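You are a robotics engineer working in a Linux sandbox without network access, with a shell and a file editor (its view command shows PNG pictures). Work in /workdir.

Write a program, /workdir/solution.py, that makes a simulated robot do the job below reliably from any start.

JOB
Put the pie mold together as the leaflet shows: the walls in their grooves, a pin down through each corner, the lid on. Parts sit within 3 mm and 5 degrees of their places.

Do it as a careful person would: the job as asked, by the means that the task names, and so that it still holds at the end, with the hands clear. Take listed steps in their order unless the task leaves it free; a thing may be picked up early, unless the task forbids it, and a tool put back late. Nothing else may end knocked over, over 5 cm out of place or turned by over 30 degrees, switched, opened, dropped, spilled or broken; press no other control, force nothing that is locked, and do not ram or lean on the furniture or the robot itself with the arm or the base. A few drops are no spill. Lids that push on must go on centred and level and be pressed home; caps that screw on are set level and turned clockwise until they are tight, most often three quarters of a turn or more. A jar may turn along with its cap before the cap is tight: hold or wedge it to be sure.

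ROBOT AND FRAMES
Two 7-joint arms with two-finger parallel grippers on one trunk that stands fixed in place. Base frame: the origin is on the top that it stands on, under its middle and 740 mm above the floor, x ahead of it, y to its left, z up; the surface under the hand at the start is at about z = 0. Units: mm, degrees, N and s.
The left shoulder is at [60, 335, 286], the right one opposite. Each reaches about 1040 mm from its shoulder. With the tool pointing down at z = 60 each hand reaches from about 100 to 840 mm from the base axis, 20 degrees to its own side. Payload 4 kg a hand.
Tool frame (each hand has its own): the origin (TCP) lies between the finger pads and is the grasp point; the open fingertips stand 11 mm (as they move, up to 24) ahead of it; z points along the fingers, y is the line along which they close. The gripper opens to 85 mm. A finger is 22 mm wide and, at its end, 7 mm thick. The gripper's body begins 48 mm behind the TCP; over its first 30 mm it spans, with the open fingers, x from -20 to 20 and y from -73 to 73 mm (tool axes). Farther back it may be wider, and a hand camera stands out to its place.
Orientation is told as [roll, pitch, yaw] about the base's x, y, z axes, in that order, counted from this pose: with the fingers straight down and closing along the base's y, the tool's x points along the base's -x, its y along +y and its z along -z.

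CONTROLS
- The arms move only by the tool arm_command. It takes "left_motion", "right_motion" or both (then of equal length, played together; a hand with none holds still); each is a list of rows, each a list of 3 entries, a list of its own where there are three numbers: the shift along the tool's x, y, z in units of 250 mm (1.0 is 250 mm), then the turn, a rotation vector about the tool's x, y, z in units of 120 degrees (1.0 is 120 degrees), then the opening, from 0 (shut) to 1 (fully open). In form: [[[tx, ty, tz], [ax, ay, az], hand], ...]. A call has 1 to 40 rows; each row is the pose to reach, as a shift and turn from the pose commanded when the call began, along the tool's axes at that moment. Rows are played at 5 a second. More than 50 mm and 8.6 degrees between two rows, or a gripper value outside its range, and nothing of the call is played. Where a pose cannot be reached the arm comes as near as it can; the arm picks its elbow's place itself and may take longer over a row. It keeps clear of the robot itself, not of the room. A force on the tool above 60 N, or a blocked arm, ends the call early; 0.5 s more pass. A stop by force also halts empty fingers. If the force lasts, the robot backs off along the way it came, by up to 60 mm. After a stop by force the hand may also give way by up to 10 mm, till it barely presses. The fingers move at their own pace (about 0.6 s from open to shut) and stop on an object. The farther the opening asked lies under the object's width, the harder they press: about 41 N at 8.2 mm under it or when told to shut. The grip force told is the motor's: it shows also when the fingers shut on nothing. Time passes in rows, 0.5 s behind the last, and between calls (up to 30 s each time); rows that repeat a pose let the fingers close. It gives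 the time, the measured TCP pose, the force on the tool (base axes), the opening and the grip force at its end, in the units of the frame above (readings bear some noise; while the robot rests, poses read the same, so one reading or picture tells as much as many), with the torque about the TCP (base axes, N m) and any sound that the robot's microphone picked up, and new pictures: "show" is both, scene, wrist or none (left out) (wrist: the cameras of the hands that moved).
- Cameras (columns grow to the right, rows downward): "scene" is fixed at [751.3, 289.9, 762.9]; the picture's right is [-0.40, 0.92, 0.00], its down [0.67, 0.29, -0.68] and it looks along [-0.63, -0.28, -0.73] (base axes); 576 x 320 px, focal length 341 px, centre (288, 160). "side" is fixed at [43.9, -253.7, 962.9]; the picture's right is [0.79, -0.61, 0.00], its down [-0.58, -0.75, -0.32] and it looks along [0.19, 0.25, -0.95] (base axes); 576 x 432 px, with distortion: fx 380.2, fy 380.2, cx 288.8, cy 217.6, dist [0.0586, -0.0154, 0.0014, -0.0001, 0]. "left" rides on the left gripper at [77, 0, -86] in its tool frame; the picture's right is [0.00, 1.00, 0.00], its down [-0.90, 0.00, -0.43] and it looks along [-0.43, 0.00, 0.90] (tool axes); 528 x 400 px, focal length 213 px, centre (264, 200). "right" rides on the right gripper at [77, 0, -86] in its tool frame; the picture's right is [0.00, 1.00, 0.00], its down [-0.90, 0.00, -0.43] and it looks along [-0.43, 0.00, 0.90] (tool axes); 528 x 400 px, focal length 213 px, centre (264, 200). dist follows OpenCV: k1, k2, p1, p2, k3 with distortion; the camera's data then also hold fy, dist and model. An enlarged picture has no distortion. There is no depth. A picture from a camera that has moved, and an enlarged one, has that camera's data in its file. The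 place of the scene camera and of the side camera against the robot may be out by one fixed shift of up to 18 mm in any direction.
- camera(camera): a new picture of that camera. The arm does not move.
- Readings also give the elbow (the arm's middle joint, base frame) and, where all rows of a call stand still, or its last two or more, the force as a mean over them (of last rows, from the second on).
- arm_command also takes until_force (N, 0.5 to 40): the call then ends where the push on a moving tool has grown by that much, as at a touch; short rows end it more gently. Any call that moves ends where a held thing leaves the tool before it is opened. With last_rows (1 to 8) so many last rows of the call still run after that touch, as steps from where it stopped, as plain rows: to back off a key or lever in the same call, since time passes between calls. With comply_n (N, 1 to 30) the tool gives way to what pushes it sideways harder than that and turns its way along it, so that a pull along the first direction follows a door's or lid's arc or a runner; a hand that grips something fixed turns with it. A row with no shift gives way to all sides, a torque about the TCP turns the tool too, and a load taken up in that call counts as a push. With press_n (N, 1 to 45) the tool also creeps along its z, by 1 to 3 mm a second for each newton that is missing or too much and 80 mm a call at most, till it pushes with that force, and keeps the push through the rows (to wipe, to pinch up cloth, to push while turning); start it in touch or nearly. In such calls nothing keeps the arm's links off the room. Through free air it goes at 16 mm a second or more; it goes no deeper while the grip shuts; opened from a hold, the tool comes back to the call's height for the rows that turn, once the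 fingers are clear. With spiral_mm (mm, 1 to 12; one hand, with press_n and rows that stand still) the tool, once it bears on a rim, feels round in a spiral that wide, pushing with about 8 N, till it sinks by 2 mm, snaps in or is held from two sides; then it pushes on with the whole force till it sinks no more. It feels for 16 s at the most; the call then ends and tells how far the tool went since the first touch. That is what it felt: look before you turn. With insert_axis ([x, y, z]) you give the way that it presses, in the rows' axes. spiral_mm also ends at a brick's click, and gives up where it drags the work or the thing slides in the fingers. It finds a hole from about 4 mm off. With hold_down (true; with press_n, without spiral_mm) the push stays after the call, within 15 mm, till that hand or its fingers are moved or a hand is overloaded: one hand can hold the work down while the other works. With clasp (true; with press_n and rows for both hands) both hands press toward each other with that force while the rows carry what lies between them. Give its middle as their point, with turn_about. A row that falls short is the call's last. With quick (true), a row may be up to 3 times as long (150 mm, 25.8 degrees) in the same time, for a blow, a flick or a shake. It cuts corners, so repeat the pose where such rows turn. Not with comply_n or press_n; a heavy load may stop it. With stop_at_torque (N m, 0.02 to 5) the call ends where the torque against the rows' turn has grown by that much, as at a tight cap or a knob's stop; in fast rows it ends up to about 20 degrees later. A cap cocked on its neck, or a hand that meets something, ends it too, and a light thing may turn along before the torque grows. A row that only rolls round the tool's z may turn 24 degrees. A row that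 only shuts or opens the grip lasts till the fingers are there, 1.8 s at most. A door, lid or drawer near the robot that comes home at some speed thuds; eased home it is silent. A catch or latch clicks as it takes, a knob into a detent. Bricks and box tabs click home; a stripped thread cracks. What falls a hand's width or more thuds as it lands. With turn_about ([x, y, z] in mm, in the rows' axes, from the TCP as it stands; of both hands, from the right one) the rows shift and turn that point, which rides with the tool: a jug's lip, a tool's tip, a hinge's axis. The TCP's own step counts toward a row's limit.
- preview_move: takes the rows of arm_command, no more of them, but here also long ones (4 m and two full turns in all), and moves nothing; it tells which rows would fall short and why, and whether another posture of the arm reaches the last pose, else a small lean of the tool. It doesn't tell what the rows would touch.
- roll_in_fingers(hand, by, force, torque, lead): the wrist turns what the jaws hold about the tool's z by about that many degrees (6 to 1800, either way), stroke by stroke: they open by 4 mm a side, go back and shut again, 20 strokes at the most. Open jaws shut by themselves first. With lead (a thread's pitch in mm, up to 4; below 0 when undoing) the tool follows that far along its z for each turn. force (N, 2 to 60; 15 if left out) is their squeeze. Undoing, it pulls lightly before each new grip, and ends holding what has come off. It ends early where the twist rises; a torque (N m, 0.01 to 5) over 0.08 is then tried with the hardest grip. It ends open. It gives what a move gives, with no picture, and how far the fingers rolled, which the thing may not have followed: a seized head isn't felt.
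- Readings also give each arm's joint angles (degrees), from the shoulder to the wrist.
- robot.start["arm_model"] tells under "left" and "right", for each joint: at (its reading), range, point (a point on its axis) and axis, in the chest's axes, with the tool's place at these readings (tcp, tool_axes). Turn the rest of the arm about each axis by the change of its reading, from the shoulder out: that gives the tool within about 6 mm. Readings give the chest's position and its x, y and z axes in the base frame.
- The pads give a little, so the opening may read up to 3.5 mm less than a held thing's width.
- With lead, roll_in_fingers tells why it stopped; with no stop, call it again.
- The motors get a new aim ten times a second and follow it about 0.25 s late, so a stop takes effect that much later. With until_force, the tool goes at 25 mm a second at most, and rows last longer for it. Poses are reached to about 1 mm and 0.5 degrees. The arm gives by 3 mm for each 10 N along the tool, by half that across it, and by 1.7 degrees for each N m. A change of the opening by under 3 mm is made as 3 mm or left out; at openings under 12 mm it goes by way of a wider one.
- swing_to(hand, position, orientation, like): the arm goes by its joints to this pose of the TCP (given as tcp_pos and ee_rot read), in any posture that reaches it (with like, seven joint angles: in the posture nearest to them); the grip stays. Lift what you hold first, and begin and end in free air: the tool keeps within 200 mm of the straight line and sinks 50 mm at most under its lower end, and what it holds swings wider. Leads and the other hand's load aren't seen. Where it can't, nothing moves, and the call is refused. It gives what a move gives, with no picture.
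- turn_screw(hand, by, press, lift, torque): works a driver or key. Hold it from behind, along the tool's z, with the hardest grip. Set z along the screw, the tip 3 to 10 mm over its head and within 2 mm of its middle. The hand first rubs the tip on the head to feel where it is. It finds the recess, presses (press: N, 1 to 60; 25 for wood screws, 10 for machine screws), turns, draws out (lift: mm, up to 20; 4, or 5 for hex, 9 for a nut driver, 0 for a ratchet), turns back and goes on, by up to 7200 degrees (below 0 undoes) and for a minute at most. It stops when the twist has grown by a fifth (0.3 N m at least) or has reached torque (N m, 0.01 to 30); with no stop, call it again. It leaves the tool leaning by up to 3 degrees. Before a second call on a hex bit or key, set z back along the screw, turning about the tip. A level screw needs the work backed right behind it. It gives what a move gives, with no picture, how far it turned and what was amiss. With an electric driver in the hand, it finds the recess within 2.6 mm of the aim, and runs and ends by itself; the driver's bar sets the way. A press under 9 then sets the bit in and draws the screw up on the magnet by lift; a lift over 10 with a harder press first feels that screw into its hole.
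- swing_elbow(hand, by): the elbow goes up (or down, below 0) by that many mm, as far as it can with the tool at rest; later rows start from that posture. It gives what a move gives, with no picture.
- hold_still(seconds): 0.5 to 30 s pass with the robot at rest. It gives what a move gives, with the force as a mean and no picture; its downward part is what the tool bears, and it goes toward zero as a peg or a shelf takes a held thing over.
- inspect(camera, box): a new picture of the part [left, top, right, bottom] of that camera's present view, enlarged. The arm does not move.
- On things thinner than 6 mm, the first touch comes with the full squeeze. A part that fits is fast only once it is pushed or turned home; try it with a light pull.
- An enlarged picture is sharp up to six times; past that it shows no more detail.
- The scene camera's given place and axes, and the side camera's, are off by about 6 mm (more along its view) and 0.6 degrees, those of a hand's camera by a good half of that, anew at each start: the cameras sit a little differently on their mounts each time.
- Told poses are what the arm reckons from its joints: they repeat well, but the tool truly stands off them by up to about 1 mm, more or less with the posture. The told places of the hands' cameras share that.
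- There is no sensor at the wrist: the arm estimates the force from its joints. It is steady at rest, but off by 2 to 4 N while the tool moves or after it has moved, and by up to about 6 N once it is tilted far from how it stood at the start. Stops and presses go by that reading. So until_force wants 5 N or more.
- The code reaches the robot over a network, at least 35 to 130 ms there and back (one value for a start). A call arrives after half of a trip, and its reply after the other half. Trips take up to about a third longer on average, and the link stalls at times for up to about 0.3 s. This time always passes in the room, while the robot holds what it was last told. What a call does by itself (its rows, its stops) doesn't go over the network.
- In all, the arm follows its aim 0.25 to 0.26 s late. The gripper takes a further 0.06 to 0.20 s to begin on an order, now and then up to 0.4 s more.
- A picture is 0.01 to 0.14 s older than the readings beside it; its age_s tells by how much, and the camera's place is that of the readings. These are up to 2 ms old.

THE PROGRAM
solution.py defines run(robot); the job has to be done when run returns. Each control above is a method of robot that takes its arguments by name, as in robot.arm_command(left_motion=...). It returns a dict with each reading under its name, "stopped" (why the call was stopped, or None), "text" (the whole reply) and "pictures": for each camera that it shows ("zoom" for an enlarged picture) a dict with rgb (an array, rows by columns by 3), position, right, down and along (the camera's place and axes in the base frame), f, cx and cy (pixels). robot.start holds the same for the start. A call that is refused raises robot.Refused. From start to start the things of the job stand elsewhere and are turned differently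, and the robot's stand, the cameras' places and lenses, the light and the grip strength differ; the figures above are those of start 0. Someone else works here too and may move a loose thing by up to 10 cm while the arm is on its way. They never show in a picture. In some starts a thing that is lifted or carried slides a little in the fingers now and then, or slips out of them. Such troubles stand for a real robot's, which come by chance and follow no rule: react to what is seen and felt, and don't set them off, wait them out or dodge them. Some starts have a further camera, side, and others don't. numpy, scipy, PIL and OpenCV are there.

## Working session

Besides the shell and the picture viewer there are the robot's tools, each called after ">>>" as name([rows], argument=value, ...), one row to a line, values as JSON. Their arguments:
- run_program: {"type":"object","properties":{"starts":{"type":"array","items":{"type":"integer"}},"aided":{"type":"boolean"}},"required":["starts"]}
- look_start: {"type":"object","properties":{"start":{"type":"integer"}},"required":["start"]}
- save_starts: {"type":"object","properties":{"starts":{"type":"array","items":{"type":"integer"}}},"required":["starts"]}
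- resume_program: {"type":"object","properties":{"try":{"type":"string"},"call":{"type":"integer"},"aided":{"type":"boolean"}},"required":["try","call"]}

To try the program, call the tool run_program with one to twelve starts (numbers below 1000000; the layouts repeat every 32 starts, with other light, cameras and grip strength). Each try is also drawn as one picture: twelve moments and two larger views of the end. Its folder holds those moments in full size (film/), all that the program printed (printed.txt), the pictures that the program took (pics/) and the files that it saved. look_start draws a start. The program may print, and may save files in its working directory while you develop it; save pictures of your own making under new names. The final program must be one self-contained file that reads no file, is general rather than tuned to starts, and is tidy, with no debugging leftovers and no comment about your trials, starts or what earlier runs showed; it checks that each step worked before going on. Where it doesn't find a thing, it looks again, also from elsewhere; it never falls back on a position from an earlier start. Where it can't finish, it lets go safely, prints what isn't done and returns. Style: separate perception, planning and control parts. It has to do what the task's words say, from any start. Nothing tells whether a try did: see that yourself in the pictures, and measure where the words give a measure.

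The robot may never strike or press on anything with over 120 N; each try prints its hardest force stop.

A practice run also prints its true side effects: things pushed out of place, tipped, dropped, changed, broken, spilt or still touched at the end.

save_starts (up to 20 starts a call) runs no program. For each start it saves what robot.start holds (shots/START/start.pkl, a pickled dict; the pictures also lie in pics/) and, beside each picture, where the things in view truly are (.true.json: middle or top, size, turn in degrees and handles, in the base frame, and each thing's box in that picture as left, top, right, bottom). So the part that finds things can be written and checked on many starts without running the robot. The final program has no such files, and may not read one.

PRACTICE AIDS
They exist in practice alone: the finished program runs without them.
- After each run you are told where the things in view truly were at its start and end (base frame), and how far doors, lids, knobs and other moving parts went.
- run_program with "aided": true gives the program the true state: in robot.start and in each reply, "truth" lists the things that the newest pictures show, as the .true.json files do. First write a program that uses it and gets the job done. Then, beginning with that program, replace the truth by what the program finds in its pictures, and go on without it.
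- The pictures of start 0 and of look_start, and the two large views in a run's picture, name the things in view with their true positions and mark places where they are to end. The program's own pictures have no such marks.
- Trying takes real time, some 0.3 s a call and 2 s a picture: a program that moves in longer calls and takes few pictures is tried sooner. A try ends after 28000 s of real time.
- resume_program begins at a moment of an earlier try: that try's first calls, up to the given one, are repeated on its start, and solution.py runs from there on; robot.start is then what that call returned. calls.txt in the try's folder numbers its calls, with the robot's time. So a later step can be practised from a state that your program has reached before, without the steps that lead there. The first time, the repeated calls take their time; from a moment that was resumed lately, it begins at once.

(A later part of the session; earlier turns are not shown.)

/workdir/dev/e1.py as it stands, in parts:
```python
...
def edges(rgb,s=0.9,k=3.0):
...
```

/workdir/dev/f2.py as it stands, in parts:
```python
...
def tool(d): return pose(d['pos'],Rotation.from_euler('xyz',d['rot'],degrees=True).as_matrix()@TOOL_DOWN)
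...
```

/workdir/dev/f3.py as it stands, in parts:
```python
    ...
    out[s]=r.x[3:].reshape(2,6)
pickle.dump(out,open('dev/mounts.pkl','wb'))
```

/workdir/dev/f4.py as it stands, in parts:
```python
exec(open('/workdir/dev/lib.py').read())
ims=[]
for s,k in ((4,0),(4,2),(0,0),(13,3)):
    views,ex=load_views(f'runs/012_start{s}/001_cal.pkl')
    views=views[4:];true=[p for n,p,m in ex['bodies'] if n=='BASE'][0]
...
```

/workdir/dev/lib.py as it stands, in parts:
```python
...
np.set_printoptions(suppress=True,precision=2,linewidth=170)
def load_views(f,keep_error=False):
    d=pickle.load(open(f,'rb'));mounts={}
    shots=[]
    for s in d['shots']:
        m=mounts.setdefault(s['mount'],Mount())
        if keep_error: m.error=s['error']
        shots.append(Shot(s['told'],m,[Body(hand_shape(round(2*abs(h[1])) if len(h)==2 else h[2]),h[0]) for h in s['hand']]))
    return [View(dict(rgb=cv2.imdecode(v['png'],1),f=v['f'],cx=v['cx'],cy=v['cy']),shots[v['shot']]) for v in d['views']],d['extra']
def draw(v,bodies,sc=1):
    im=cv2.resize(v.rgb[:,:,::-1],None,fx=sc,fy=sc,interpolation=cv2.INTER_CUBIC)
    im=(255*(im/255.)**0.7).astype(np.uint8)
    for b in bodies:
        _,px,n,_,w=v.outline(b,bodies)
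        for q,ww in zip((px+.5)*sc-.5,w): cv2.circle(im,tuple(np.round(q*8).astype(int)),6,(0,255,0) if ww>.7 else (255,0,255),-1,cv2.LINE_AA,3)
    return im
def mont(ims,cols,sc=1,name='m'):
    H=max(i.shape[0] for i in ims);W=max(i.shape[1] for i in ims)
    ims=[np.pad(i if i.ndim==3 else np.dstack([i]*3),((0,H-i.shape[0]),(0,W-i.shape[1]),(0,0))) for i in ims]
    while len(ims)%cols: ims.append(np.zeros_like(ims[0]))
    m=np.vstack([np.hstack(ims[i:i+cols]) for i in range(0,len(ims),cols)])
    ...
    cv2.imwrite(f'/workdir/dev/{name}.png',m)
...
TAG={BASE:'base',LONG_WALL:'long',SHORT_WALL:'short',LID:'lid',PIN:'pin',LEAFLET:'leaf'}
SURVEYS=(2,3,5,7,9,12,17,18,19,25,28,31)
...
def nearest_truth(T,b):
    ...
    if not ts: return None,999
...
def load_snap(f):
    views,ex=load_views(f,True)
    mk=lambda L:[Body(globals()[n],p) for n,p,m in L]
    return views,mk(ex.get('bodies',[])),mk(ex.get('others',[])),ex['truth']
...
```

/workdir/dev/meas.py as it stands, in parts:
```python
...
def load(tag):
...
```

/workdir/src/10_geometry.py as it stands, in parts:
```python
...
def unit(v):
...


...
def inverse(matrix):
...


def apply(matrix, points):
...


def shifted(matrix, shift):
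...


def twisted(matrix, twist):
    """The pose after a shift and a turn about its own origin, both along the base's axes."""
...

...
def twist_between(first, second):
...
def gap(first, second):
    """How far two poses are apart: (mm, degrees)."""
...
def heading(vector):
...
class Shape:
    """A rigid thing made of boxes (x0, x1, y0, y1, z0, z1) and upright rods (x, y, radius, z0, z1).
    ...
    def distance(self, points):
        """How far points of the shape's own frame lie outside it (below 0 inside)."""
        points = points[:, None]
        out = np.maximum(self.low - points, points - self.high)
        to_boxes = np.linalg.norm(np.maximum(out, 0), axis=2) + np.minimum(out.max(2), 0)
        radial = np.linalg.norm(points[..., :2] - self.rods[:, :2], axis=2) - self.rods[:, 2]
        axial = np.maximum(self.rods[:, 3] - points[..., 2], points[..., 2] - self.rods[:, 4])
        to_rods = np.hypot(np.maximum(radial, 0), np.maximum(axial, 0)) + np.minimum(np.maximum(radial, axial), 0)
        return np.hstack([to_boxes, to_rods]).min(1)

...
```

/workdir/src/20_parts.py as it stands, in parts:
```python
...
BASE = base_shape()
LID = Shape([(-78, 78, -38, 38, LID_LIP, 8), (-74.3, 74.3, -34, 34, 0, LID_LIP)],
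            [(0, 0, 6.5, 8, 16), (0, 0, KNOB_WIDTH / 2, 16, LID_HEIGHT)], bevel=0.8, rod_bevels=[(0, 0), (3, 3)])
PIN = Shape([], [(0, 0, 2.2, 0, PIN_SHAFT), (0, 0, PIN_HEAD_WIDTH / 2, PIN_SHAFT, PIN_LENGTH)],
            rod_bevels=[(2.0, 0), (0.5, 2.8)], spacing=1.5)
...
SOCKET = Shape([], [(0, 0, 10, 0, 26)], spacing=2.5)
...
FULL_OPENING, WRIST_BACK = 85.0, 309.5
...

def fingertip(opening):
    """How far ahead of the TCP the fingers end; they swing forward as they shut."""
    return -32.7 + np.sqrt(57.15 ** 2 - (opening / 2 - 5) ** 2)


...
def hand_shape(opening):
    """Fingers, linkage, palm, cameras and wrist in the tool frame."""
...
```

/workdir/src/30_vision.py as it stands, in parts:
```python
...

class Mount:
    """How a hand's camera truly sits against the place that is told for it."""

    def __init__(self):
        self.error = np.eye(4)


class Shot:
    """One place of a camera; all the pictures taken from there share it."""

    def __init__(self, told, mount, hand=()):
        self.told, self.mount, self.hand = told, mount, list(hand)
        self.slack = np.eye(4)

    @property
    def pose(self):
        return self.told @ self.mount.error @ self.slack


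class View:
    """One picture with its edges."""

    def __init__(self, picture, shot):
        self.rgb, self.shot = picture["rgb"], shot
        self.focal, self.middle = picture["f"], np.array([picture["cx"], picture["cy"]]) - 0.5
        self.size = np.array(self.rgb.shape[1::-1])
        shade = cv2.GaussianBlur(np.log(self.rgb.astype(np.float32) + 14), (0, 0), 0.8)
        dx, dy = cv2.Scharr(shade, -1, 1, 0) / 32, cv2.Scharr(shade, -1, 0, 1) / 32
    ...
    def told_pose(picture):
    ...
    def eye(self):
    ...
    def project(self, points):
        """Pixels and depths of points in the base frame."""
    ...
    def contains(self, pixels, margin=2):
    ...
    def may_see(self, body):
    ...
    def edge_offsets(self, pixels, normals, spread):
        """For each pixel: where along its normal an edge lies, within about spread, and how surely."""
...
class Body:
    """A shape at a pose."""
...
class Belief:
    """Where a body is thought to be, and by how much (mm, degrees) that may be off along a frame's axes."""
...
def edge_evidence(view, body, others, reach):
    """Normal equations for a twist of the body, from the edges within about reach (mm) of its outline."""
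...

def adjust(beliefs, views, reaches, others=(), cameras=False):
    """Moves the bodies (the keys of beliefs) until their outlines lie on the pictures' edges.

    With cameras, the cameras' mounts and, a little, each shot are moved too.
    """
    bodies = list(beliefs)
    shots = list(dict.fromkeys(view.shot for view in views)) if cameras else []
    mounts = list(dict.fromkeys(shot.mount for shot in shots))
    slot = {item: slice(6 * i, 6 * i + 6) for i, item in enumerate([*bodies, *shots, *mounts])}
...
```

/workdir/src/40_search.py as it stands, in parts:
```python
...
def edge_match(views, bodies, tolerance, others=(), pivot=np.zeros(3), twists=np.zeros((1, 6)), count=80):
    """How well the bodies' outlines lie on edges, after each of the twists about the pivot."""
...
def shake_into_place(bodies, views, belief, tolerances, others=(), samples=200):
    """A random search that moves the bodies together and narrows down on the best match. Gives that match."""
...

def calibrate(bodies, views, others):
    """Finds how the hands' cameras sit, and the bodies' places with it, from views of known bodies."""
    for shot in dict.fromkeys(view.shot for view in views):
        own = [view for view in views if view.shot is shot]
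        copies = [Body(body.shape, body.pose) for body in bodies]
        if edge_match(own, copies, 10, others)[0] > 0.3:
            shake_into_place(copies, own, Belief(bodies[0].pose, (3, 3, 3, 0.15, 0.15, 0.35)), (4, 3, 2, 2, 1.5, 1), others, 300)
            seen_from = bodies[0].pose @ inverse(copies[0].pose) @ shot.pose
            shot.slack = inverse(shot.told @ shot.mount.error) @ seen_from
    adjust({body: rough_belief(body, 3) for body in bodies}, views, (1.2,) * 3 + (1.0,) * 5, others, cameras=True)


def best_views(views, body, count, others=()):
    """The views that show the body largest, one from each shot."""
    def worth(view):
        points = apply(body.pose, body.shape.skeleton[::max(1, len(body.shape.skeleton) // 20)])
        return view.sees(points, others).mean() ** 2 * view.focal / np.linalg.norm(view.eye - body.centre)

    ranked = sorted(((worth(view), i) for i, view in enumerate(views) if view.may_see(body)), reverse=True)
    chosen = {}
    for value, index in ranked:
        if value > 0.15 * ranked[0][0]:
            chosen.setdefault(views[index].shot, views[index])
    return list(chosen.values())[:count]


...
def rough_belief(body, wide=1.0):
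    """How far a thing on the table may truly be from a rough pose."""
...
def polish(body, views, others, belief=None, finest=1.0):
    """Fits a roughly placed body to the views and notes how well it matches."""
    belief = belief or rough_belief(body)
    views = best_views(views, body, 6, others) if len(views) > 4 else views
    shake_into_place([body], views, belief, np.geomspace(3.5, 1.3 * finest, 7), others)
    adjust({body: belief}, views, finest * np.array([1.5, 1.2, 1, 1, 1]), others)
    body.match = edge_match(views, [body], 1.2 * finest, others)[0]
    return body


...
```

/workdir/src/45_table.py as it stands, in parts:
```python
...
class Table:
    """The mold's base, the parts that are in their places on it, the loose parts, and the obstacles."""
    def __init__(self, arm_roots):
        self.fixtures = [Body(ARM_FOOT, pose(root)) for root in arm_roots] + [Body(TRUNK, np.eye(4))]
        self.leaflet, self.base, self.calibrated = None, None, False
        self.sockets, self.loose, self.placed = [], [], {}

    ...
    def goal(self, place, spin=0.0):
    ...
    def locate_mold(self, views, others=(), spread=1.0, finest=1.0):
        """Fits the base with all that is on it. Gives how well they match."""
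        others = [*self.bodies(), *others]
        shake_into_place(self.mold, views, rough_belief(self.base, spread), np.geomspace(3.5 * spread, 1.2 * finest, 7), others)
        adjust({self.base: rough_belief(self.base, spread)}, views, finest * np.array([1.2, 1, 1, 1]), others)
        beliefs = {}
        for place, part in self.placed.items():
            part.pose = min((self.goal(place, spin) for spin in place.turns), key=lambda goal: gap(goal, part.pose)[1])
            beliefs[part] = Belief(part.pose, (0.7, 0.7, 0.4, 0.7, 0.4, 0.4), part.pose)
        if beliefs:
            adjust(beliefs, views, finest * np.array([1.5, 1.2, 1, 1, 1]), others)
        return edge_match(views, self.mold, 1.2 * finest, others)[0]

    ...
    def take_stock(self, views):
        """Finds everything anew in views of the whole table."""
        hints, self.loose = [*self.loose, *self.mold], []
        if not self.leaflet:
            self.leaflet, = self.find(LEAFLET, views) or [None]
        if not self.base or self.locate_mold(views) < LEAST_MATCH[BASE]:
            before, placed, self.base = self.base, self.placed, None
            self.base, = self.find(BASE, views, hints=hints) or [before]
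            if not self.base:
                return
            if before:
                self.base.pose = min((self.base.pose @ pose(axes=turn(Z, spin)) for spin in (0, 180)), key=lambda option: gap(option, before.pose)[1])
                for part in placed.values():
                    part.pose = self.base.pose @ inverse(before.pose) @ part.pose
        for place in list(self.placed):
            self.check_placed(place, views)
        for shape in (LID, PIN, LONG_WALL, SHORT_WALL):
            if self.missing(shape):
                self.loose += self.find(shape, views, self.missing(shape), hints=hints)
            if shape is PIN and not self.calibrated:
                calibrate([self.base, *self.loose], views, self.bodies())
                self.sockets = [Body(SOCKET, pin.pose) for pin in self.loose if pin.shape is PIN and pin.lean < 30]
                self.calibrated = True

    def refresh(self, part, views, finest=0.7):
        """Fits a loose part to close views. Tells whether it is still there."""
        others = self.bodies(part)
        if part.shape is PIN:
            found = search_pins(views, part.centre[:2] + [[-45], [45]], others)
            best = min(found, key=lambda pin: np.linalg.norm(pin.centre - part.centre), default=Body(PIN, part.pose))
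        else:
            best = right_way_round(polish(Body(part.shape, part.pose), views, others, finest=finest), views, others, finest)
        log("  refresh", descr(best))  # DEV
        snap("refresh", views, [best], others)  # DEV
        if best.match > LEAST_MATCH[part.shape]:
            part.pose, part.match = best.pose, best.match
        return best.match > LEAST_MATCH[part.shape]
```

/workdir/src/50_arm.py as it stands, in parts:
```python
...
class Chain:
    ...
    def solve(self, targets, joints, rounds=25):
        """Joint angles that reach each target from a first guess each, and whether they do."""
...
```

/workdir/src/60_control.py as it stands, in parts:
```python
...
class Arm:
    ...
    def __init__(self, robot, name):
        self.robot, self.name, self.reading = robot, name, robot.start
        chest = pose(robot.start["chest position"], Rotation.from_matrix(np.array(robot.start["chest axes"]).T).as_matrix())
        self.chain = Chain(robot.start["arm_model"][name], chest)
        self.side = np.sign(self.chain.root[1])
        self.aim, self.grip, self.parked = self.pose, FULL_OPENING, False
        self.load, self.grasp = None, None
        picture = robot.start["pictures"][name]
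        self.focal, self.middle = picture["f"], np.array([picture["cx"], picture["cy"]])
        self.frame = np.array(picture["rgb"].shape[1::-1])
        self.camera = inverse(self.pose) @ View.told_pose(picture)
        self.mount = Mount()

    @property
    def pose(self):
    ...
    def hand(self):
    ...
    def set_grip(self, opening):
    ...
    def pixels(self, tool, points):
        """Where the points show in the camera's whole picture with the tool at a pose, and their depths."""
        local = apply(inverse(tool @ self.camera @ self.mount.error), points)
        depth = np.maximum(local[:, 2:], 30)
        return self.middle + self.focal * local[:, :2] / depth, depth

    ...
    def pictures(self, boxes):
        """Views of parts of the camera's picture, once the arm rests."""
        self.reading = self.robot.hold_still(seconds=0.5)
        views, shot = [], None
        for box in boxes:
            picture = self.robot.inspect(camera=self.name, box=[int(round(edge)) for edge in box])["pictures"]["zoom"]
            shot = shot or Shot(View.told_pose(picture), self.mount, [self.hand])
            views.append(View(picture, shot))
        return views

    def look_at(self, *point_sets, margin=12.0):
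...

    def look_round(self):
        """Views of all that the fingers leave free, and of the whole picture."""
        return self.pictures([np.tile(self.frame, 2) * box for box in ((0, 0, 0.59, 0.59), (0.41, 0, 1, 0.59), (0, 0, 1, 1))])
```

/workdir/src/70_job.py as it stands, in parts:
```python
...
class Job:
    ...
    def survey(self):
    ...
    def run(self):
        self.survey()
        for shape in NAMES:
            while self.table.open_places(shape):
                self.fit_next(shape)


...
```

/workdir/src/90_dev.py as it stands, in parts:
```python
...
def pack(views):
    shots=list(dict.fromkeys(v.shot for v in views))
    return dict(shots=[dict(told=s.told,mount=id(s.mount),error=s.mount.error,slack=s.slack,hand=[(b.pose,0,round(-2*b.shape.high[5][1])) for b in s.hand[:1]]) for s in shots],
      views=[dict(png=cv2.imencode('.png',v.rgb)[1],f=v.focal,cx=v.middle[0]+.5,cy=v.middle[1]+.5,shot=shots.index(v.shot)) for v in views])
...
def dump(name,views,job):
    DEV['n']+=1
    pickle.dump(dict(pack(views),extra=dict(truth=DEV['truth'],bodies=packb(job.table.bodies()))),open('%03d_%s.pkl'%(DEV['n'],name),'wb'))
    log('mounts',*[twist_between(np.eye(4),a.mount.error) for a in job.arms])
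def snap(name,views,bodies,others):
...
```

View /workdir/dev/m.png

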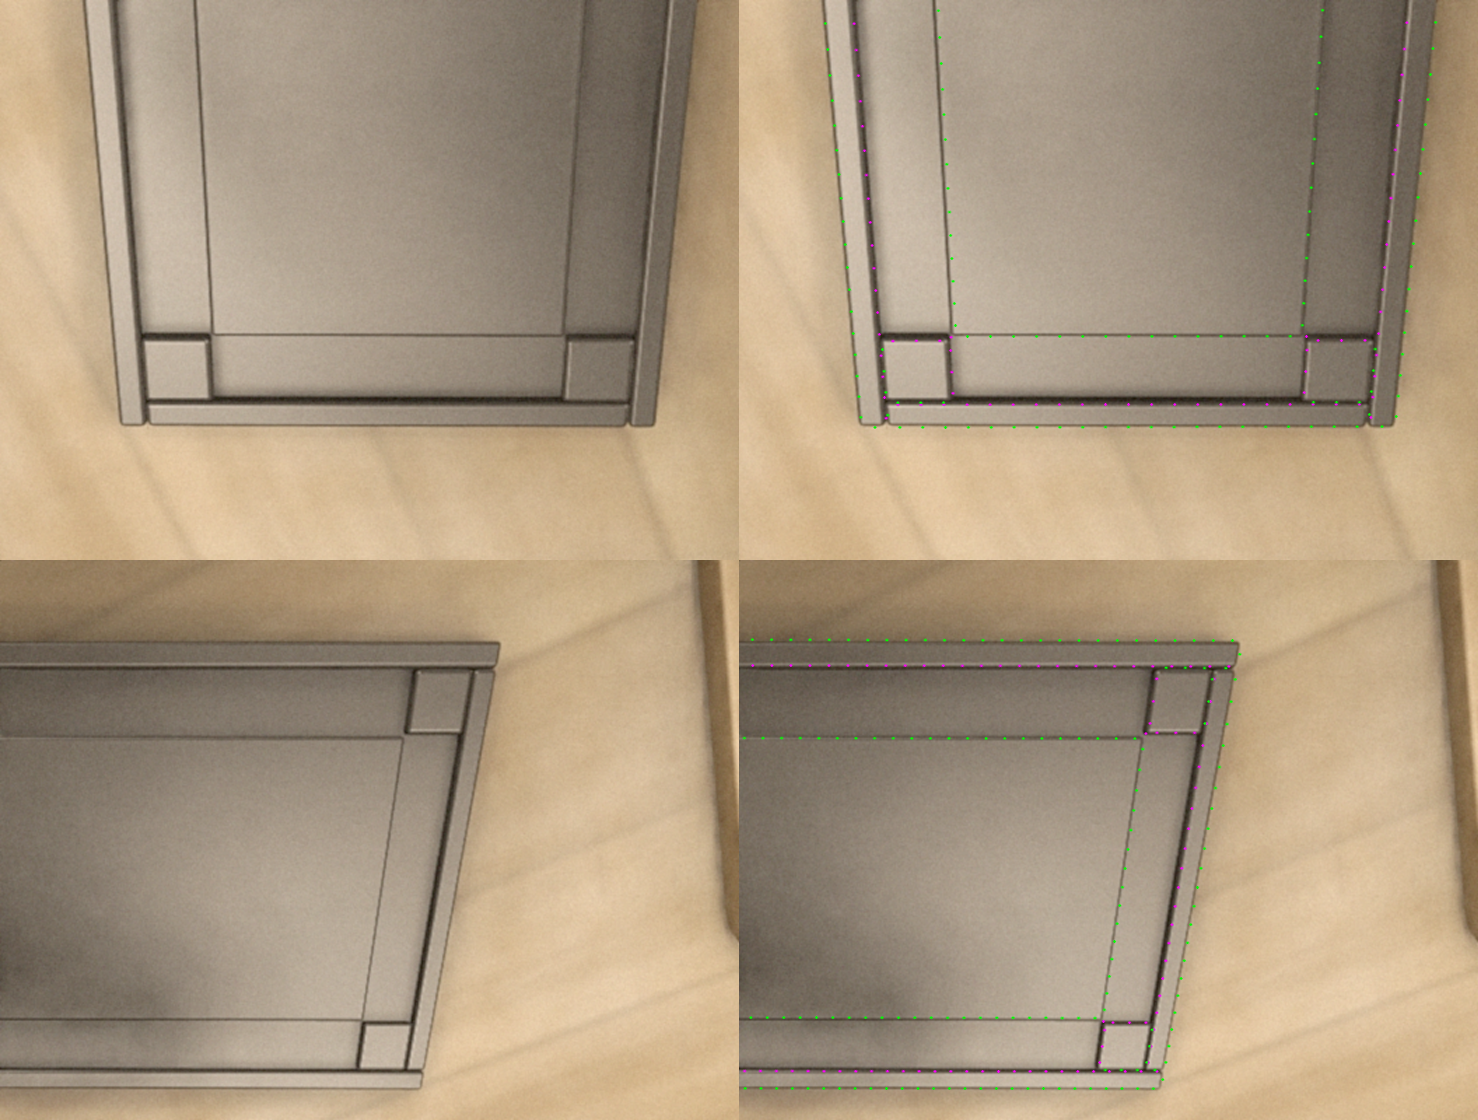

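```bash
cd /workdir && cat > dev/f5.py <<'EOF'
exec(open('/workdir/dev/lib.py').read())
from scipy.optimize import least_squares
M=pickle.load(open('dev/mounts.pkl','rb'))
def strokes(p):
    y0,y1,zt,zr,ze,yi,xf=p;L=[]
    for s in (-1,1):
        L+=[((11,s*y1,zr+2),(11,s*y1,zt-2)),((11,s*y0,zr+2),(11,s*y0,zt-2)),
            ((11,s*(y0+.8),zt),(11,s*(y1-.8),zt)),((11,s*(y0+.8),zr),(11,s*(y1-.8),zr)),
            ((-5,s*yi,ze),(5,s*yi,ze)),((xf,s*yi,-15),(xf,s*yi,4))]
    P=[];A=[]
    for a,b in L:
        a,b=np.array(a,float),np.array(b,float)
        for u in np.linspace(0,1,8): P.append(a+u*(b-a));A.append(unit(b-a))
    return np.array(P),np.array(A)
V=[];m0=[]
for s in M:
    views,ex=load_views(f'runs/012_start{s}/001_cal.pkl')
    for i in range(2):
        own=views[2*i:2*i+2];sh=own[0].shot;sh.told=inverse(sh.hand[0].pose)@sh.told;V.append(own);m0.append(M[s][i])
m0=np.array(m0);N=7
x=np.concatenate([[44.3,49.3,10.3,-24,10.3,42.6,-11],m0.ravel()]);x0=x.copy()
def setm(x):
    for own,e in zip(V,x[N:].reshape(-1,6)): own[0].shot.mount.error=twisted(np.eye(4),e)
for sp in (6,5,4,3,3,2,2,1.5,1.5,1.5,1.2,1.2):
    setm(x);obs=[];P,A=strokes(x[:N])
    for own in V:
      for v in own:
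        px,_=v.project(P);n=unit(v.project(P+.5*A)[0]-px)[:,::-1]*[-1,1]
        off,w=v.edge_offsets(px,n,np.full(len(P),float(sp)));w=w*v.contains(px)
        obs.append((v,px+off[:,None]*n,n,w))
    def res(x):
        setm(x);P=strokes(x[:N])[0]
        r=[((v.project(P)[0]-q)*n).sum(1)*w/sp for v,q,n,w in obs]
        return np.concatenate(r+[(x-x0)[:N]*0.3,(x-x0)[N:]/np.tile([.7,.7,.7,.25,.25,.1],len(V))])
    r=least_squares(res,x,loss='soft_l1',max_nfev=8);x=r.x
    print(sp,x[:N].round(2),np.sqrt((r.fun**2).mean()).round(2))
setm(x)
for own,e,m in zip(V,x[N:].reshape(-1,6),m0):
    T=own[0].shot.told
    d=twist_between(np.eye(4),T@twisted(np.eye(4),e)@inverse(T@twisted(np.eye(4),m)))
    print(e,d)
ims=[]
for own in V:
    v=own[0];im=(255*(v.rgb[:,:,::-1]/255.)**0.55).astype(np.uint8).copy()
    for q in v.project(strokes(x[:N])[0])[0]: cv2.circle(im,tuple(np.round(q*8).astype(int)),10,(0,255,0),-1,cv2.LINE_AA,3)
    ims.append(im)
mont(ims,4,0.7)
EOF
python dev/f5.py
```

```text
6 [ 44.23  49.58   9.37 -24.67  11.54  43.11 -11.45] 0.15
5 [ 44.35  49.66   8.86 -25.49  11.47  43.04 -11.13] 0.17
4 [ 44.49  49.69   8.6  -25.89  11.43  42.99 -10.98] 0.18
3 [ 44.56  49.7    8.48 -25.97  11.77  43.09 -11.19] 0.19
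3 [ 44.55  49.68   8.37 -26.01  11.96  43.15 -11.33] 0.18
2 [ 44.58  49.71   8.47 -25.94  12.28  43.25 -11.49] 0.2
2 [ 44.58  49.72   8.49 -25.92  12.32  43.27 -11.52] 0.21
1.5 [ 44.59  49.73   8.56 -25.88  12.45  43.32 -11.59] 0.24
1.5 [ 44.6   49.73   8.54 -25.88  12.46  43.32 -11.59] 0.24
1.5 [ 44.59  49.73   8.51 -25.9   12.47  43.32 -11.62] 0.23
1.2 [ 44.62  49.75   8.58 -25.85  12.57  43.35 -11.65] 0.25
1.2 [ 44.61  49.75   8.57 -25.86  12.53  43.34 -11.63] 0.26
[ 1.94  3.06 -3.85  0.04 -0.09  0.43] [ 0.81 -0.16 -0.32  0.09 -0.04 -0.23]
[ 2.64 -2.1   7.07  0.13 -0.31 -0.33] [ 1.46  1.18 -0.3  -0.01 -0.02 -0.24]
[-1.6  -1.01 -7.02  0.24 -0.39 -0.03] [0.65 0.76 0.52 0.12 0.28 0.18]
[ 0.45  0.88 -2.54  0.15  0.34 -0.09] [-0.27 -0.75  1.06 -0.01  0.27  0.18]
[-1.27 -1.13  1.67 -0.02  0.05 -0.05] [ 1.34  0.13 -0.24  0.03 -0.08  0.05]
[-0.02 -4.43  3.59 -0.12 -0.15  0.02] [-0.34 -0.1   0.02  0.32 -0.04  0.  ]
[-0.21  0.15  7.46 -0.28  0.46  0.04] [-0.83 -0.32  0.54  0.01  0.1   0.13]
[-2.17 -3.06  4.02 -0.17  0.09 -0.02] [ 1.34  0.17  0.47 -0.12  0.12 -0.02]
[ 0.07 -0.65  1.1  -0.65  0.11  0.33] [-0.35 -0.07 -1.58 -0.17 -0.01 -0.05]
[-1.02  1.63 -9.4   0.28 -0.    0.47] [-1.09 -0.21  1.29  0.03  0.35  0.01]
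[-1.45 -2.23  8.96 -0.32 -0.43 -0.27] [ 0.26 -0.32 -0.11  0.18 -0.14 -0.23]
[-0.49  0.18  2.57  0.06 -0.01  0.21] [-0.46  1.    1.34  0.04  0.76 -0.39]
```

View /workdir/dev/m.png

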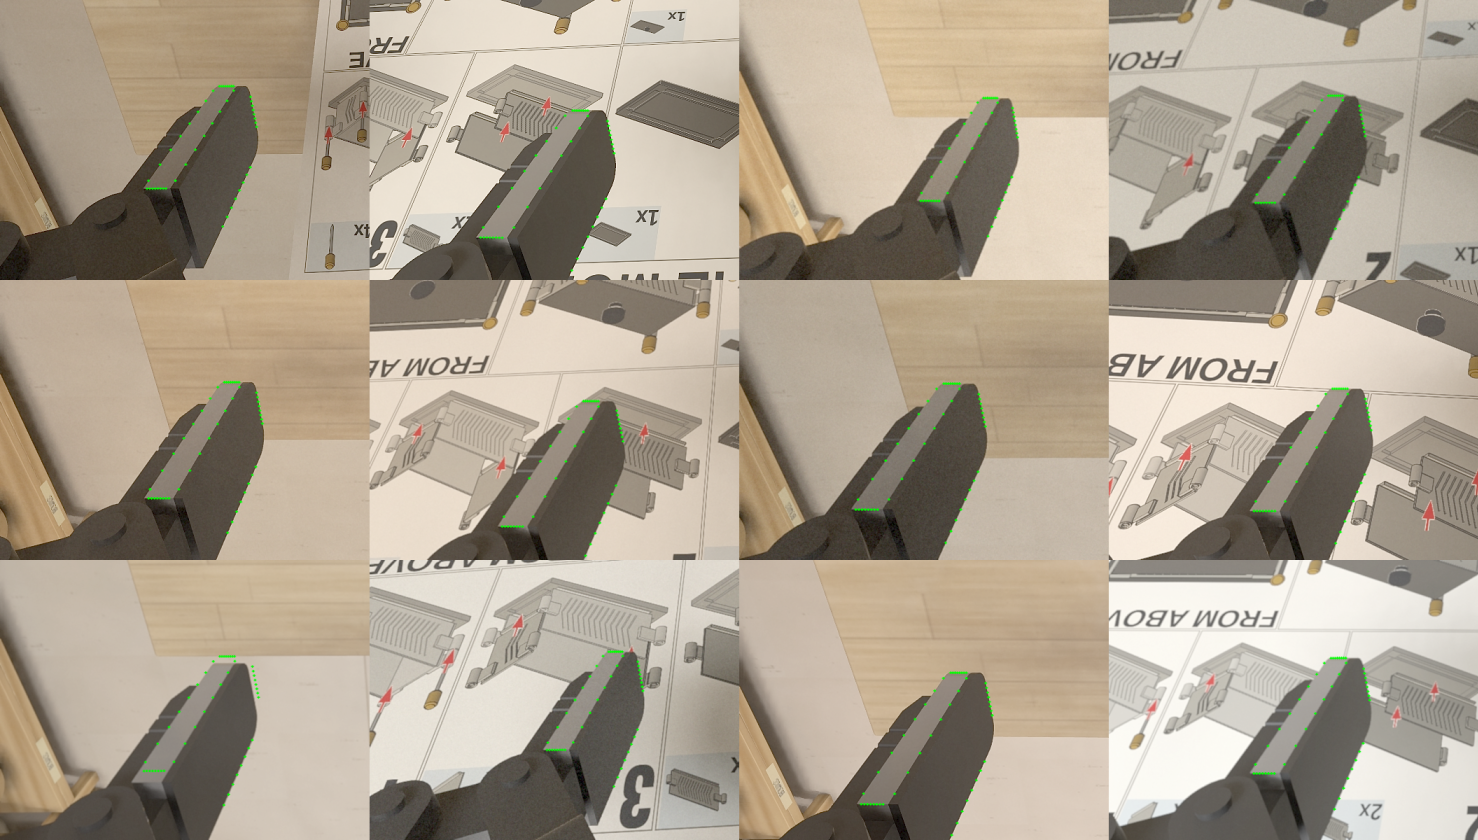

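```bash
cd /workdir && python - <<'EOF'
import re
def sub(f,a,b,n=1):
    s=open(f).read();assert a in s,(f,a);open(f,'w').write(s.replace(a,b,n))
sub('src/10_geometry.py',"return np.hstack([to_boxes, to_rods]).min(1)","return np.hstack([to_boxes, to_rods]).min(1, initial=1e3)")
sub('src/20_parts.py','''

def fingertip(opening):''','''

def open_fingers():
    """The lines that the hand's camera sees on the open fingers, in the tool frame."""
    lines = [((11, 44.6, -24), (11, 44.6, 7)), ((11, 49.75, -24), (11, 49.75, 7)), ((-11.6, 43.3, -15), (-11.6, 43.3, 4)),
             ((-5, 43.3, 12.5), (5, 43.3, 12.5)), *3 * [((11, 45.2, z), (11, 49.2, z)) for z in (-25.85, 8.55)]]
    return Shape(strokes=[(*(np.array(line) * [1, side, 1]), X) for line in lines for side in (1, -1)], spacing=1.0)


OPEN_FINGERS = open_fingers()


def fingertip(opening):''')
EOF
cat > dev/f6.py <<'EOF'
exec(open('/workdir/dev/lib.py').read())
M=pickle.load(open('dev/mounts.pkl','rb'))
def fit(views,tool):
    sh=views[0].shot;sh.hand=[]
    belief=Belief(tool,(3,3,6,.35,.35,.35),sh.told)
    fits=[]
    for depth in (-7,0,7):
        b=Body(OPEN_FINGERS,shifted(tool,depth*sh.told[:3,2]))
        shake_into_place([b],views,belief,np.geomspace(3,.4,10),(),400)
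        adjust({b:belief},views,(.6,.4,.3,.3,.2,.2,.2))
        b.match=edge_match(views,[b],.4)[0];fits.append(b)
    b=max(fits,key=lambda b:b.match)
    return inverse(sh.told)@tool@inverse(b.pose)@sh.told,[round(b.match,2) for b in fits]
for s in M:
    views,ex=load_views(f'runs/012_start{s}/001_cal.pkl')
    for i in range(2):
        own=views[2*i:2*i+2];t=time.time();tool=own[0].shot.hand[0].pose
        E,m=fit(own,tool);T=inverse(tool)@own[0].shot.told
        print(s,i,m,twist_between(np.eye(4),E),twist_between(np.eye(4),T@E@inverse(T@twisted(np.eye(4),M[s][i]))),'%.1f'%(time.time()-t))
EOF
python dev/f6.py
```

```text
0 0 [np.float64(0.78), np.float64(0.78), np.float64(0.78)] [ 1.36  2.91 -3.79 -0.05  0.12  0.28] [ 0.77 -0.25 -0.31 -0.04 -0.12 -0.45] 0.2
0 1 [np.float64(0.78), np.float64(0.78), np.float64(0.78)] [ 2.23 -2.19  7.11  0.06 -0.11 -0.35] [ 1.44  1.13 -0.31 -0.18 -0.08 -0.34] 0.2
4 0 [np.float64(0.77), np.float64(0.77), np.float64(0.77)] [-1.95 -1.29 -6.93  0.08 -0.23 -0.06] [ 0.62  0.75  0.51 -0.02  0.13  0.09] 0.2
4 1 [np.float64(0.73), np.float64(0.73), np.float64(0.73)] [ 1.09  0.71 -2.45  0.05  0.08  0.02] [-0.3  -0.69  1.08  0.18  0.18  0.39] 0.2
6 0 [np.float64(0.79), np.float64(0.79), np.float64(0.79)] [-1.08 -1.08  1.67 -0.   -0.03 -0.01] [ 1.32  0.15 -0.23  0.08 -0.05  0.11] 0.2
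6 1 [np.float64(0.77), np.float64(0.77), np.float64(0.77)] [-0.23 -4.17  3.52  0.04 -0.07 -0.01] [-0.32 -0.13  0.06  0.26  0.12 -0.07] 0.2
10 0 [np.float64(0.78), np.float64(0.78), np.float64(0.78)] [ 0.49  0.48  7.38 -0.07  0.16  0.14] [-0.81 -0.24  0.6   0.25  0.3   0.35] 0.2
10 1 [np.float64(0.78), np.float64(0.78), np.float64(0.78)] [-1.91 -2.79  3.96 -0.01 -0.02  0.03] [ 1.35  0.21  0.51 -0.04  0.29  0.07] 0.2
13 0 [np.float64(0.77), np.float64(0.77), np.float64(0.77)] [-0.05 -0.74  3.18 -0.02  0.12  0.25] [-0.25 -0.12  1.18 -0.14  0.61 -0.13] 0.2
13 1 [np.float64(0.75), np.float64(0.75), np.float64(0.75)] [-1.32  1.14 -9.27 -0.    0.06  0.3 ] [-1.17 -0.27  1.23  0.04  0.07 -0.18] 0.2
16 0 [np.float64(0.77), np.float64(0.77), np.float64(0.77)] [-1.87 -1.78  8.82 -0.05 -0.21 -0.28] [ 0.28 -0.34 -0.08 -0.02  0.13 -0.33] 0.2
16 1 [np.float64(0.78), np.float64(0.78), np.float64(0.78)] [-0.65  0.15  2.6   0.04  0.04  0.15] [-0.47  0.98  1.35  0.01  0.74 -0.47] 0.2
```

```bash
cd /workdir && sed -i 's/adjust({b:belief},views,(.6,.4,.3,.3,.2,.2,.2))/adjust({b:Belief(tool,np.array((3,3,6,.35,.35,.35))*K,sh.told)},views,(.6,.4,.3,.3,.2,.2,.2,.2,.2))/; s/for depth in (-7,0,7)/for depth in (0,)/; s/^M=/K=float(sys.argv[1]);M=/' dev/f6.py && python dev/f6.py 4 && echo && python dev/f6.py 12
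```

```text
0 0 [np.float64(0.78)] [ 1.5   2.98 -3.81 -0.01  0.09  0.36] [ 0.77 -0.21 -0.31 -0.04 -0.09 -0.37] 0.1
0 1 [np.float64(0.79)] [ 2.44 -2.21  7.13  0.05 -0.22 -0.37] [ 1.43  1.15 -0.29 -0.07 -0.1  -0.31] 0.1
4 0 [np.float64(0.78)] [-1.13 -1.04 -7.02  0.22 -0.56  0.04] [0.65 0.82 0.52 0.25 0.27 0.33] 0.1
4 1 [np.float64(0.74)] [ 0.96  1.01 -2.54  0.22  0.14  0.01] [-0.27 -0.7   1.1   0.13  0.35  0.36] 0.1
6 0 [np.float64(0.79)] [-1.12 -1.18  1.71 -0.06 -0.02 -0.02] [ 1.31  0.15 -0.23  0.07 -0.11  0.1 ] 0.1
6 1 [np.float64(0.78)] [ 0.02 -4.4   3.59 -0.11 -0.17  0.03] [-0.34 -0.1   0.03  0.34 -0.02  0.01] 0.1
10 0 [np.float64(0.79)] [ 0.06  0.21  7.46 -0.25  0.36  0.09] [-0.84 -0.28  0.56  0.09  0.13  0.22] 0.1
10 1 [np.float64(0.79)] [-2.07 -3.01  4.02 -0.14  0.05  0.01] [ 1.34  0.19  0.49 -0.09  0.15  0.02] 0.1
13 0 [np.float64(0.77)] [-0.17 -0.94  3.24 -0.15  0.2   0.28] [-0.27 -0.11  1.15 -0.23  0.49 -0.13] 0.1
13 1 [np.float64(0.76)] [-0.92  1.84 -9.39  0.4  -0.03  0.51] [-1.08 -0.19  1.38  0.04  0.47  0.05] 0.1
16 0 [np.float64(0.78)] [-1.7  -2.25  9.   -0.34 -0.32 -0.33] [ 0.24 -0.35 -0.09  0.11 -0.16 -0.33] 0.1
16 1 [np.float64(0.78)] [-0.73  0.25  2.58  0.09  0.09  0.16] [-0.47  0.98  1.37 -0.03  0.79 -0.48] 0.1

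0 0 [np.float64(0.78)] [ 1.54  3.01 -3.81  0.    0.07  0.37] [ 0.77 -0.2  -0.31 -0.03 -0.07 -0.35] 0.1
0 1 [np.float64(0.79)] [ 2.49 -2.21  7.13  0.05 -0.25 -0.36] [ 1.43  1.15 -0.29 -0.05 -0.1  -0.29] 0.1
4 0 [np.float64(0.78)] [-0.93 -0.99 -7.04  0.25 -0.65  0.07] [0.65 0.84 0.52 0.31 0.29 0.39] 0.1
4 1 [np.float64(0.74)] [ 0.92  1.09 -2.55  0.26  0.15  0.01] [-0.26 -0.7   1.11  0.11  0.39  0.35] 0.1
6 0 [np.float64(0.79)] [-1.12 -1.2   1.71 -0.07 -0.02 -0.02] [ 1.31  0.15 -0.24  0.07 -0.13  0.1 ] 0.1
6 1 [np.float64(0.78)] [ 0.07 -4.45  3.61 -0.13 -0.19  0.04] [-0.34 -0.1   0.02  0.35 -0.05  0.03] 0.1
10 0 [np.float64(0.79)] [-0.05  0.16  7.47 -0.28  0.4   0.08] [-0.85 -0.29  0.55  0.05  0.1   0.19] 0.1
10 1 [np.float64(0.79)] [-2.13 -3.06  4.04 -0.17  0.07 -0.  ] [ 1.33  0.18  0.48 -0.11  0.12 -0.  ] 0.1
13 0 [np.float64(0.77)] [-0.2  -0.99  3.25 -0.18  0.22  0.28] [-0.27 -0.11  1.14 -0.24  0.46 -0.14] 0.1
13 1 [np.float64(0.76)] [-0.84  1.93 -9.41  0.45 -0.06  0.52] [-1.07 -0.19  1.39  0.06  0.52  0.08] 0.1
16 0 [np.float64(0.78)] [-1.64 -2.33  9.02 -0.38 -0.35 -0.32] [ 0.24 -0.34 -0.1   0.13 -0.2  -0.31] 0.1
16 1 [np.float64(0.78)] [-0.76  0.27  2.58  0.11  0.1   0.15] [-0.46  0.97  1.37 -0.04  0.81 -0.49] 0.1
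```

```bash
cd /workdir && cat > dev/ed.py <<'EOF'
def sub(f,a,b,n=1):
    f='/workdir/src/'+f;s=open(f).read();assert a in s,(f,a);open(f,'w').write(s.replace(a,b,n))
def cut(f,a,b,new=''):
    "replace from marker a up to (not including) marker b"
    f='/workdir/src/'+f;s=open(f).read();i=s.index(a);j=s.index(b,i+1) if b else len(s);open(f,'w').write(s[:i]+new+s[j:])
EOF
python - <<'EOF'
exec(open('/workdir/dev/ed.py').read())
cut('30_vision.py','class Mount:','class View:','''class Shot:
    """One place of a camera, with the hand that blocks its view; all the pictures taken from there share it."""

    def __init__(self, place, hand=()):
        self.pose, self.hand = place, list(hand)


''')
cut('30_vision.py','def adjust(',None,'''def adjust(body, views, belief, reaches, others=()):
    """Moves the body until its outline lies on the pictures' edges."""
    for reach in reaches:
        matrix = belief.stiffness(body.pose[:3, 3])
        vector = matrix @ twist_between(body.pose, belief.anchor)
        for view in views:
            if view.may_see(body):
                stiffness, pull = edge_evidence(view, body, others, reach)
                matrix, vector = matrix + stiffness, vector + pull
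        body.pose = twisted(body.pose, np.linalg.solve(matrix + 0.05 / (0.5 + reach) * np.eye(6), vector))
''')
cut('40_search.py','def calibrate(','def best_views','''def camera_error(views, tool):
    """How the camera truly sits against the place told for it, from views of the open fingers."""
    told, spreads = views[0].shot.pose, np.array([3, 3, 6, 0.35, 0.35, 0.35])
    fits = [Body(OPEN_FINGERS, shifted(tool, depth * told[:3, 2])) for depth in (-7, 0, 7)]
    for fingers in fits:
        shake_into_place([fingers], views, Belief(tool, spreads, told), np.geomspace(3, 0.4, 10), samples=400)
        adjust(fingers, views, Belief(tool, 3 * spreads, told), np.geomspace(0.6, 0.2, 8))
    best = max(fits, key=lambda fingers: edge_match(views, [fingers], 0.4)[0])
    return inverse(told) @ tool @ inverse(best.pose) @ told


''')
sub('40_search.py',"adjust({body: belief}, views, finest","adjust(body, views, belief, finest")
cut('45_table.py',"        adjust({self.base","        return edge_match(views, self.mold",'''        adjust(self.base, views, rough_belief(self.base, spread), finest * np.array([1.2, 1, 1, 1]), others)
        for place, part in self.placed.items():
            part.pose = min((self.goal(place, spin) for spin in place.turns), key=lambda goal: gap(goal, part.pose)[1])
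            adjust(part, views, Belief(part.pose, (0.7, 0.7, 0.4, 0.7, 0.4, 0.4), part.pose), finest * np.array([1.5, 1.2, 1, 1, 1]), others)
''')
sub('45_table.py',"self.leaflet, self.base, self.calibrated = None, None, False","self.leaflet, self.base = None, None")
cut('45_table.py',"            if shape is PIN and not self.calibrated:","    def refresh",'''            if shape is PIN and not self.sockets:
                self.sockets = [Body(SOCKET, pin.pose) for pin in self.loose if pin.shape is PIN and pin.lean < 30]

''')
sub('60_control.py',"        self.mount = Mount()\n","        self.mount = np.eye(4)\n")
sub('60_control.py',"self.camera @ self.mount.error","self.camera @ self.mount")
sub('60_control.py',"Shot(View.told_pose(picture), self.mount, [self.hand])","Shot(View.told_pose(picture) @ self.mount, [self.hand])")
sub('60_control.py',"    def look_round(self):",'''    def calibrate(self):
        """Finds how the camera sits on the hand."""
        if self.opening < FULL_OPENING - 1:
            self.set_grip(FULL_OPENING)
        lines = apply(self.pose, OPEN_FINGERS.skeleton)
        views = self.look_at(*(lines[side * OPEN_FINGERS.skeleton[:, 1] > 0] for side in (1, -1)))
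        views[0].shot.hand.clear()
        self.mount = self.mount @ camera_error(views, self.pose)

    def look_round(self):''')
sub('90_dev.py',"dict(told=s.told,mount=id(s.mount),error=s.mount.error,slack=s.slack,hand=","dict(told=s.pose,hand=")
sub('90_dev.py',"a.mount.error","a.mount")
sub('70_job.py',"        self.survey()\n","        for arm in self.arms:\n            arm.calibrate()\n        self.survey()\n")
s=open('/workdir/dev/lib.py').read()
i=s.index('def load_views');j=s.index('def draw')
s=s[:i]+'''def load_views(f,cal=False):
    d=pickle.load(open(f,'rb'))
    shots=[Shot(s['told'],[Body(hand_shape(round(2*abs(h[1])) if len(h)==2 else h[2]),h[0]) for h in s['hand']]) for s in d['shots']]
    views=[View(dict(rgb=cv2.imdecode(v['png'],1),f=v['f'],cx=v['cx'],cy=v['cy']),shots[v['shot']]) for v in d['views']]
    if cal:
        for m in set(s['mount'] for s in d['shots']):
            own=[sh for sh,s in zip(shots,d['shots']) if s['mount']==m];Es=[]
            for sh in own[:3]:
                v=min((v for v in views if v.shot is sh),key=lambda v:v.focal);h=sh.hand;sh.hand=[]
                Es.append(twist_between(np.eye(4),camera_error([v],h[0].pose)));sh.hand=h
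            for sh in own: sh.pose=sh.pose@twisted(np.eye(4),np.median(Es,0))
    return views,d['extra']
'''+s[j:]
s=s.replace("load_views(f,True)","load_views(f)")
open('/workdir/dev/lib.py','w').write(s)
EOF
cat > dev/d3.py <<'EOF'
exec(open('/workdir/dev/lib.py').read())
def log(*a): pass
def one(s):
    views,ex=load_views(f'/workdir/runs/009_start{s}/survey.pkl',True)
    T=ex if isinstance(ex,list) else ex['truth']
    tb=Table([np.array([60,330,0]),np.array([60,-330,0])]);t0=time.process_time()
    tb.take_stock(views);L=[]
    for b in [tb.base,*tb.loose]:
        t,d=nearest_truth(T,b)
        dy=(heading(b.pose[:3,0])-t['yaw'])%360-180
        if b.shape in (BASE,LID): dy=(dy+90)%180-90
        L.append('%s %.2f d%.0f'%(TAG[b.shape],b.match,d)+('' if b.shape is PIN else ' y%.0f l%.0f/%.0f'%(dy,b.lean,t['tilt'])))
    return '%2d %.0fs '%(s,time.process_time()-t0)+' | '.join(L)
from multiprocessing import Pool
with Pool(2) as p:
    for r in p.imap(one,[int(a) for a in sys.argv[1:]] or SURVEYS): print(r,flush=True)
EOF
python dev/d3.py
```

```text
 2 23s base 0.56 d2 y-0 l0/0 | lid 0.65 d2 y-0 l1/0 | pin 0.86 d2 | pin 0.85 d3 | pin 0.84 d2 | pin 0.78 d1 | long 0.44 d1 y0 l5/5 | long 0.44 d2 y-0 l1/0 | short 0.48 d1 y-0 l76/80 | short 0.46 d2 y-1 l1/0
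 3 25s base 0.42 d2 y-0 l0/0 | lid 0.48 d2 y1 l5/5 | pin 0.80 d1 | pin 0.78 d2 | pin 0.76 d2 | pin 0.73 d2 | long 0.52 d3 y0 l1/0 | long 0.42 d3 y1 l1/0 | short 0.48 d3 y1 l2/0 | short 0.43 d2 y0 l4/0
 5 25s base 0.49 d1 y-0 l0/0 | lid 0.63 d1 y0 l2/0 | pin 0.87 d2 | pin 0.87 d1 | pin 0.78 d1 | pin 0.73 d2 | long 0.43 d10 y180 l93/96 | long 0.42 d1 y0 l1/0 | short 0.43 d0 y-0 l2/0
 7 25s base 0.53 d3 y0 l0/0 | lid 0.64 d2 y0 l1/0 | pin 0.85 d1 | pin 0.82 d1 | pin 0.80 d1 | pin 0.71 d1 | long 0.47 d2 y1 l1/0 | long 0.47 d2 y-0 l89/90 | short 0.49 d2 y1 l2/0 | short 0.42 d0 y-0 l8/8
 9 26s base 0.51 d1 y-0 l0/0 | lid 0.62 d4 y0 l1/0 | pin 0.85 d1 | pin 0.85 d2 | pin 0.83 d2 | pin 0.78 d1 | long 0.53 d5 y-0 l90/90 | long 0.43 d3 y0 l1/0 | short 0.45 d4 y-1 l1/0 | short 0.40 d3 y-0 l101/101
12 25s base 0.46 d2 y-0 l0/0 | lid 0.51 d8 y-0 l3/0 | pin 0.81 d2 | pin 0.81 d2 | pin 0.76 d2 | pin 0.70 d3 | long 0.40 d3 y-0 l0/0 | long 0.38 d8 y179 l94/94 | short 0.40 d2 y0 l1/0
17 26s base 0.61 d1 y0 l0/0 | lid 0.68 d1 y0 l1/0 | pin 0.87 d1 | pin 0.83 d2 | pin 0.82 d2 | pin 0.77 d1 | long 0.42 d2 y1 l2/0 | long 0.41 d2 y0 l101/101 | short 0.48 d0 y1 l80/80 | short 0.45 d1 y1 l88/89
18 28s base 0.57 d2 y-1 l0/0 | lid 0.58 d1 y-0 l1/0 | pin 0.89 d3 | pin 0.83 d2 | pin 0.82 d3 | pin 0.81 d3 | long 0.41 d10 y180 l3/0 | long 0.37 d10 y0 l2/0 | short 0.49 d2 y-0 l0/0 | short 0.41 d2 y0 l0/0
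19 25s base 0.54 d3 y-0 l0/0 | lid 0.66 d3 y-0 l4/4 | pin 0.86 d2 | pin 0.82 d1 | pin 0.78 d3 | pin 0.78 d4 | long 0.51 d4 y0 l0/0 | long 0.42 d12 y179 l95/96 | short 0.45 d2 y-1 l1/0 | short 0.40 d4 y-1 l77/80
25 25s base 0.57 d2 y-0 l0/0 | lid 0.69 d2 y-1 l5/5 | pin 0.86 d1 | pin 0.85 d2 | pin 0.85 d2 | pin 0.80 d3 | long 0.51 d4 y-0 l3/0 | long 0.45 d3 y-0 l1/0 | short 0.48 d1 y-0 l0/0 | short 0.45 d1 y-0 l15/15
28 30s base 0.60 d2 y-0 l0/0 | lid 0.68 d3 y-0 l1/0 | pin 0.87 d3 | pin 0.87 d1 | pin 0.86 d1 | pin 0.84 d2 | long 0.50 d3 y-0 l0/0 | long 0.47 d1 y-1 l0/0 | short 0.51 d3 y1 l3/0 | short 0.45 d1 y-0 l81/83
31 24s base 0.53 d2 y0 l0/0 | lid 0.57 d3 y-0 l1/0 | pin 0.86 d1 | pin 0.84 d2 | pin 0.84 d1 | pin 0.75 d2 | long 0.54 d1 y0 l2/0 | long 0.43 d2 y0 l1/0 | short 0.42 d3 y1 l70/72
```

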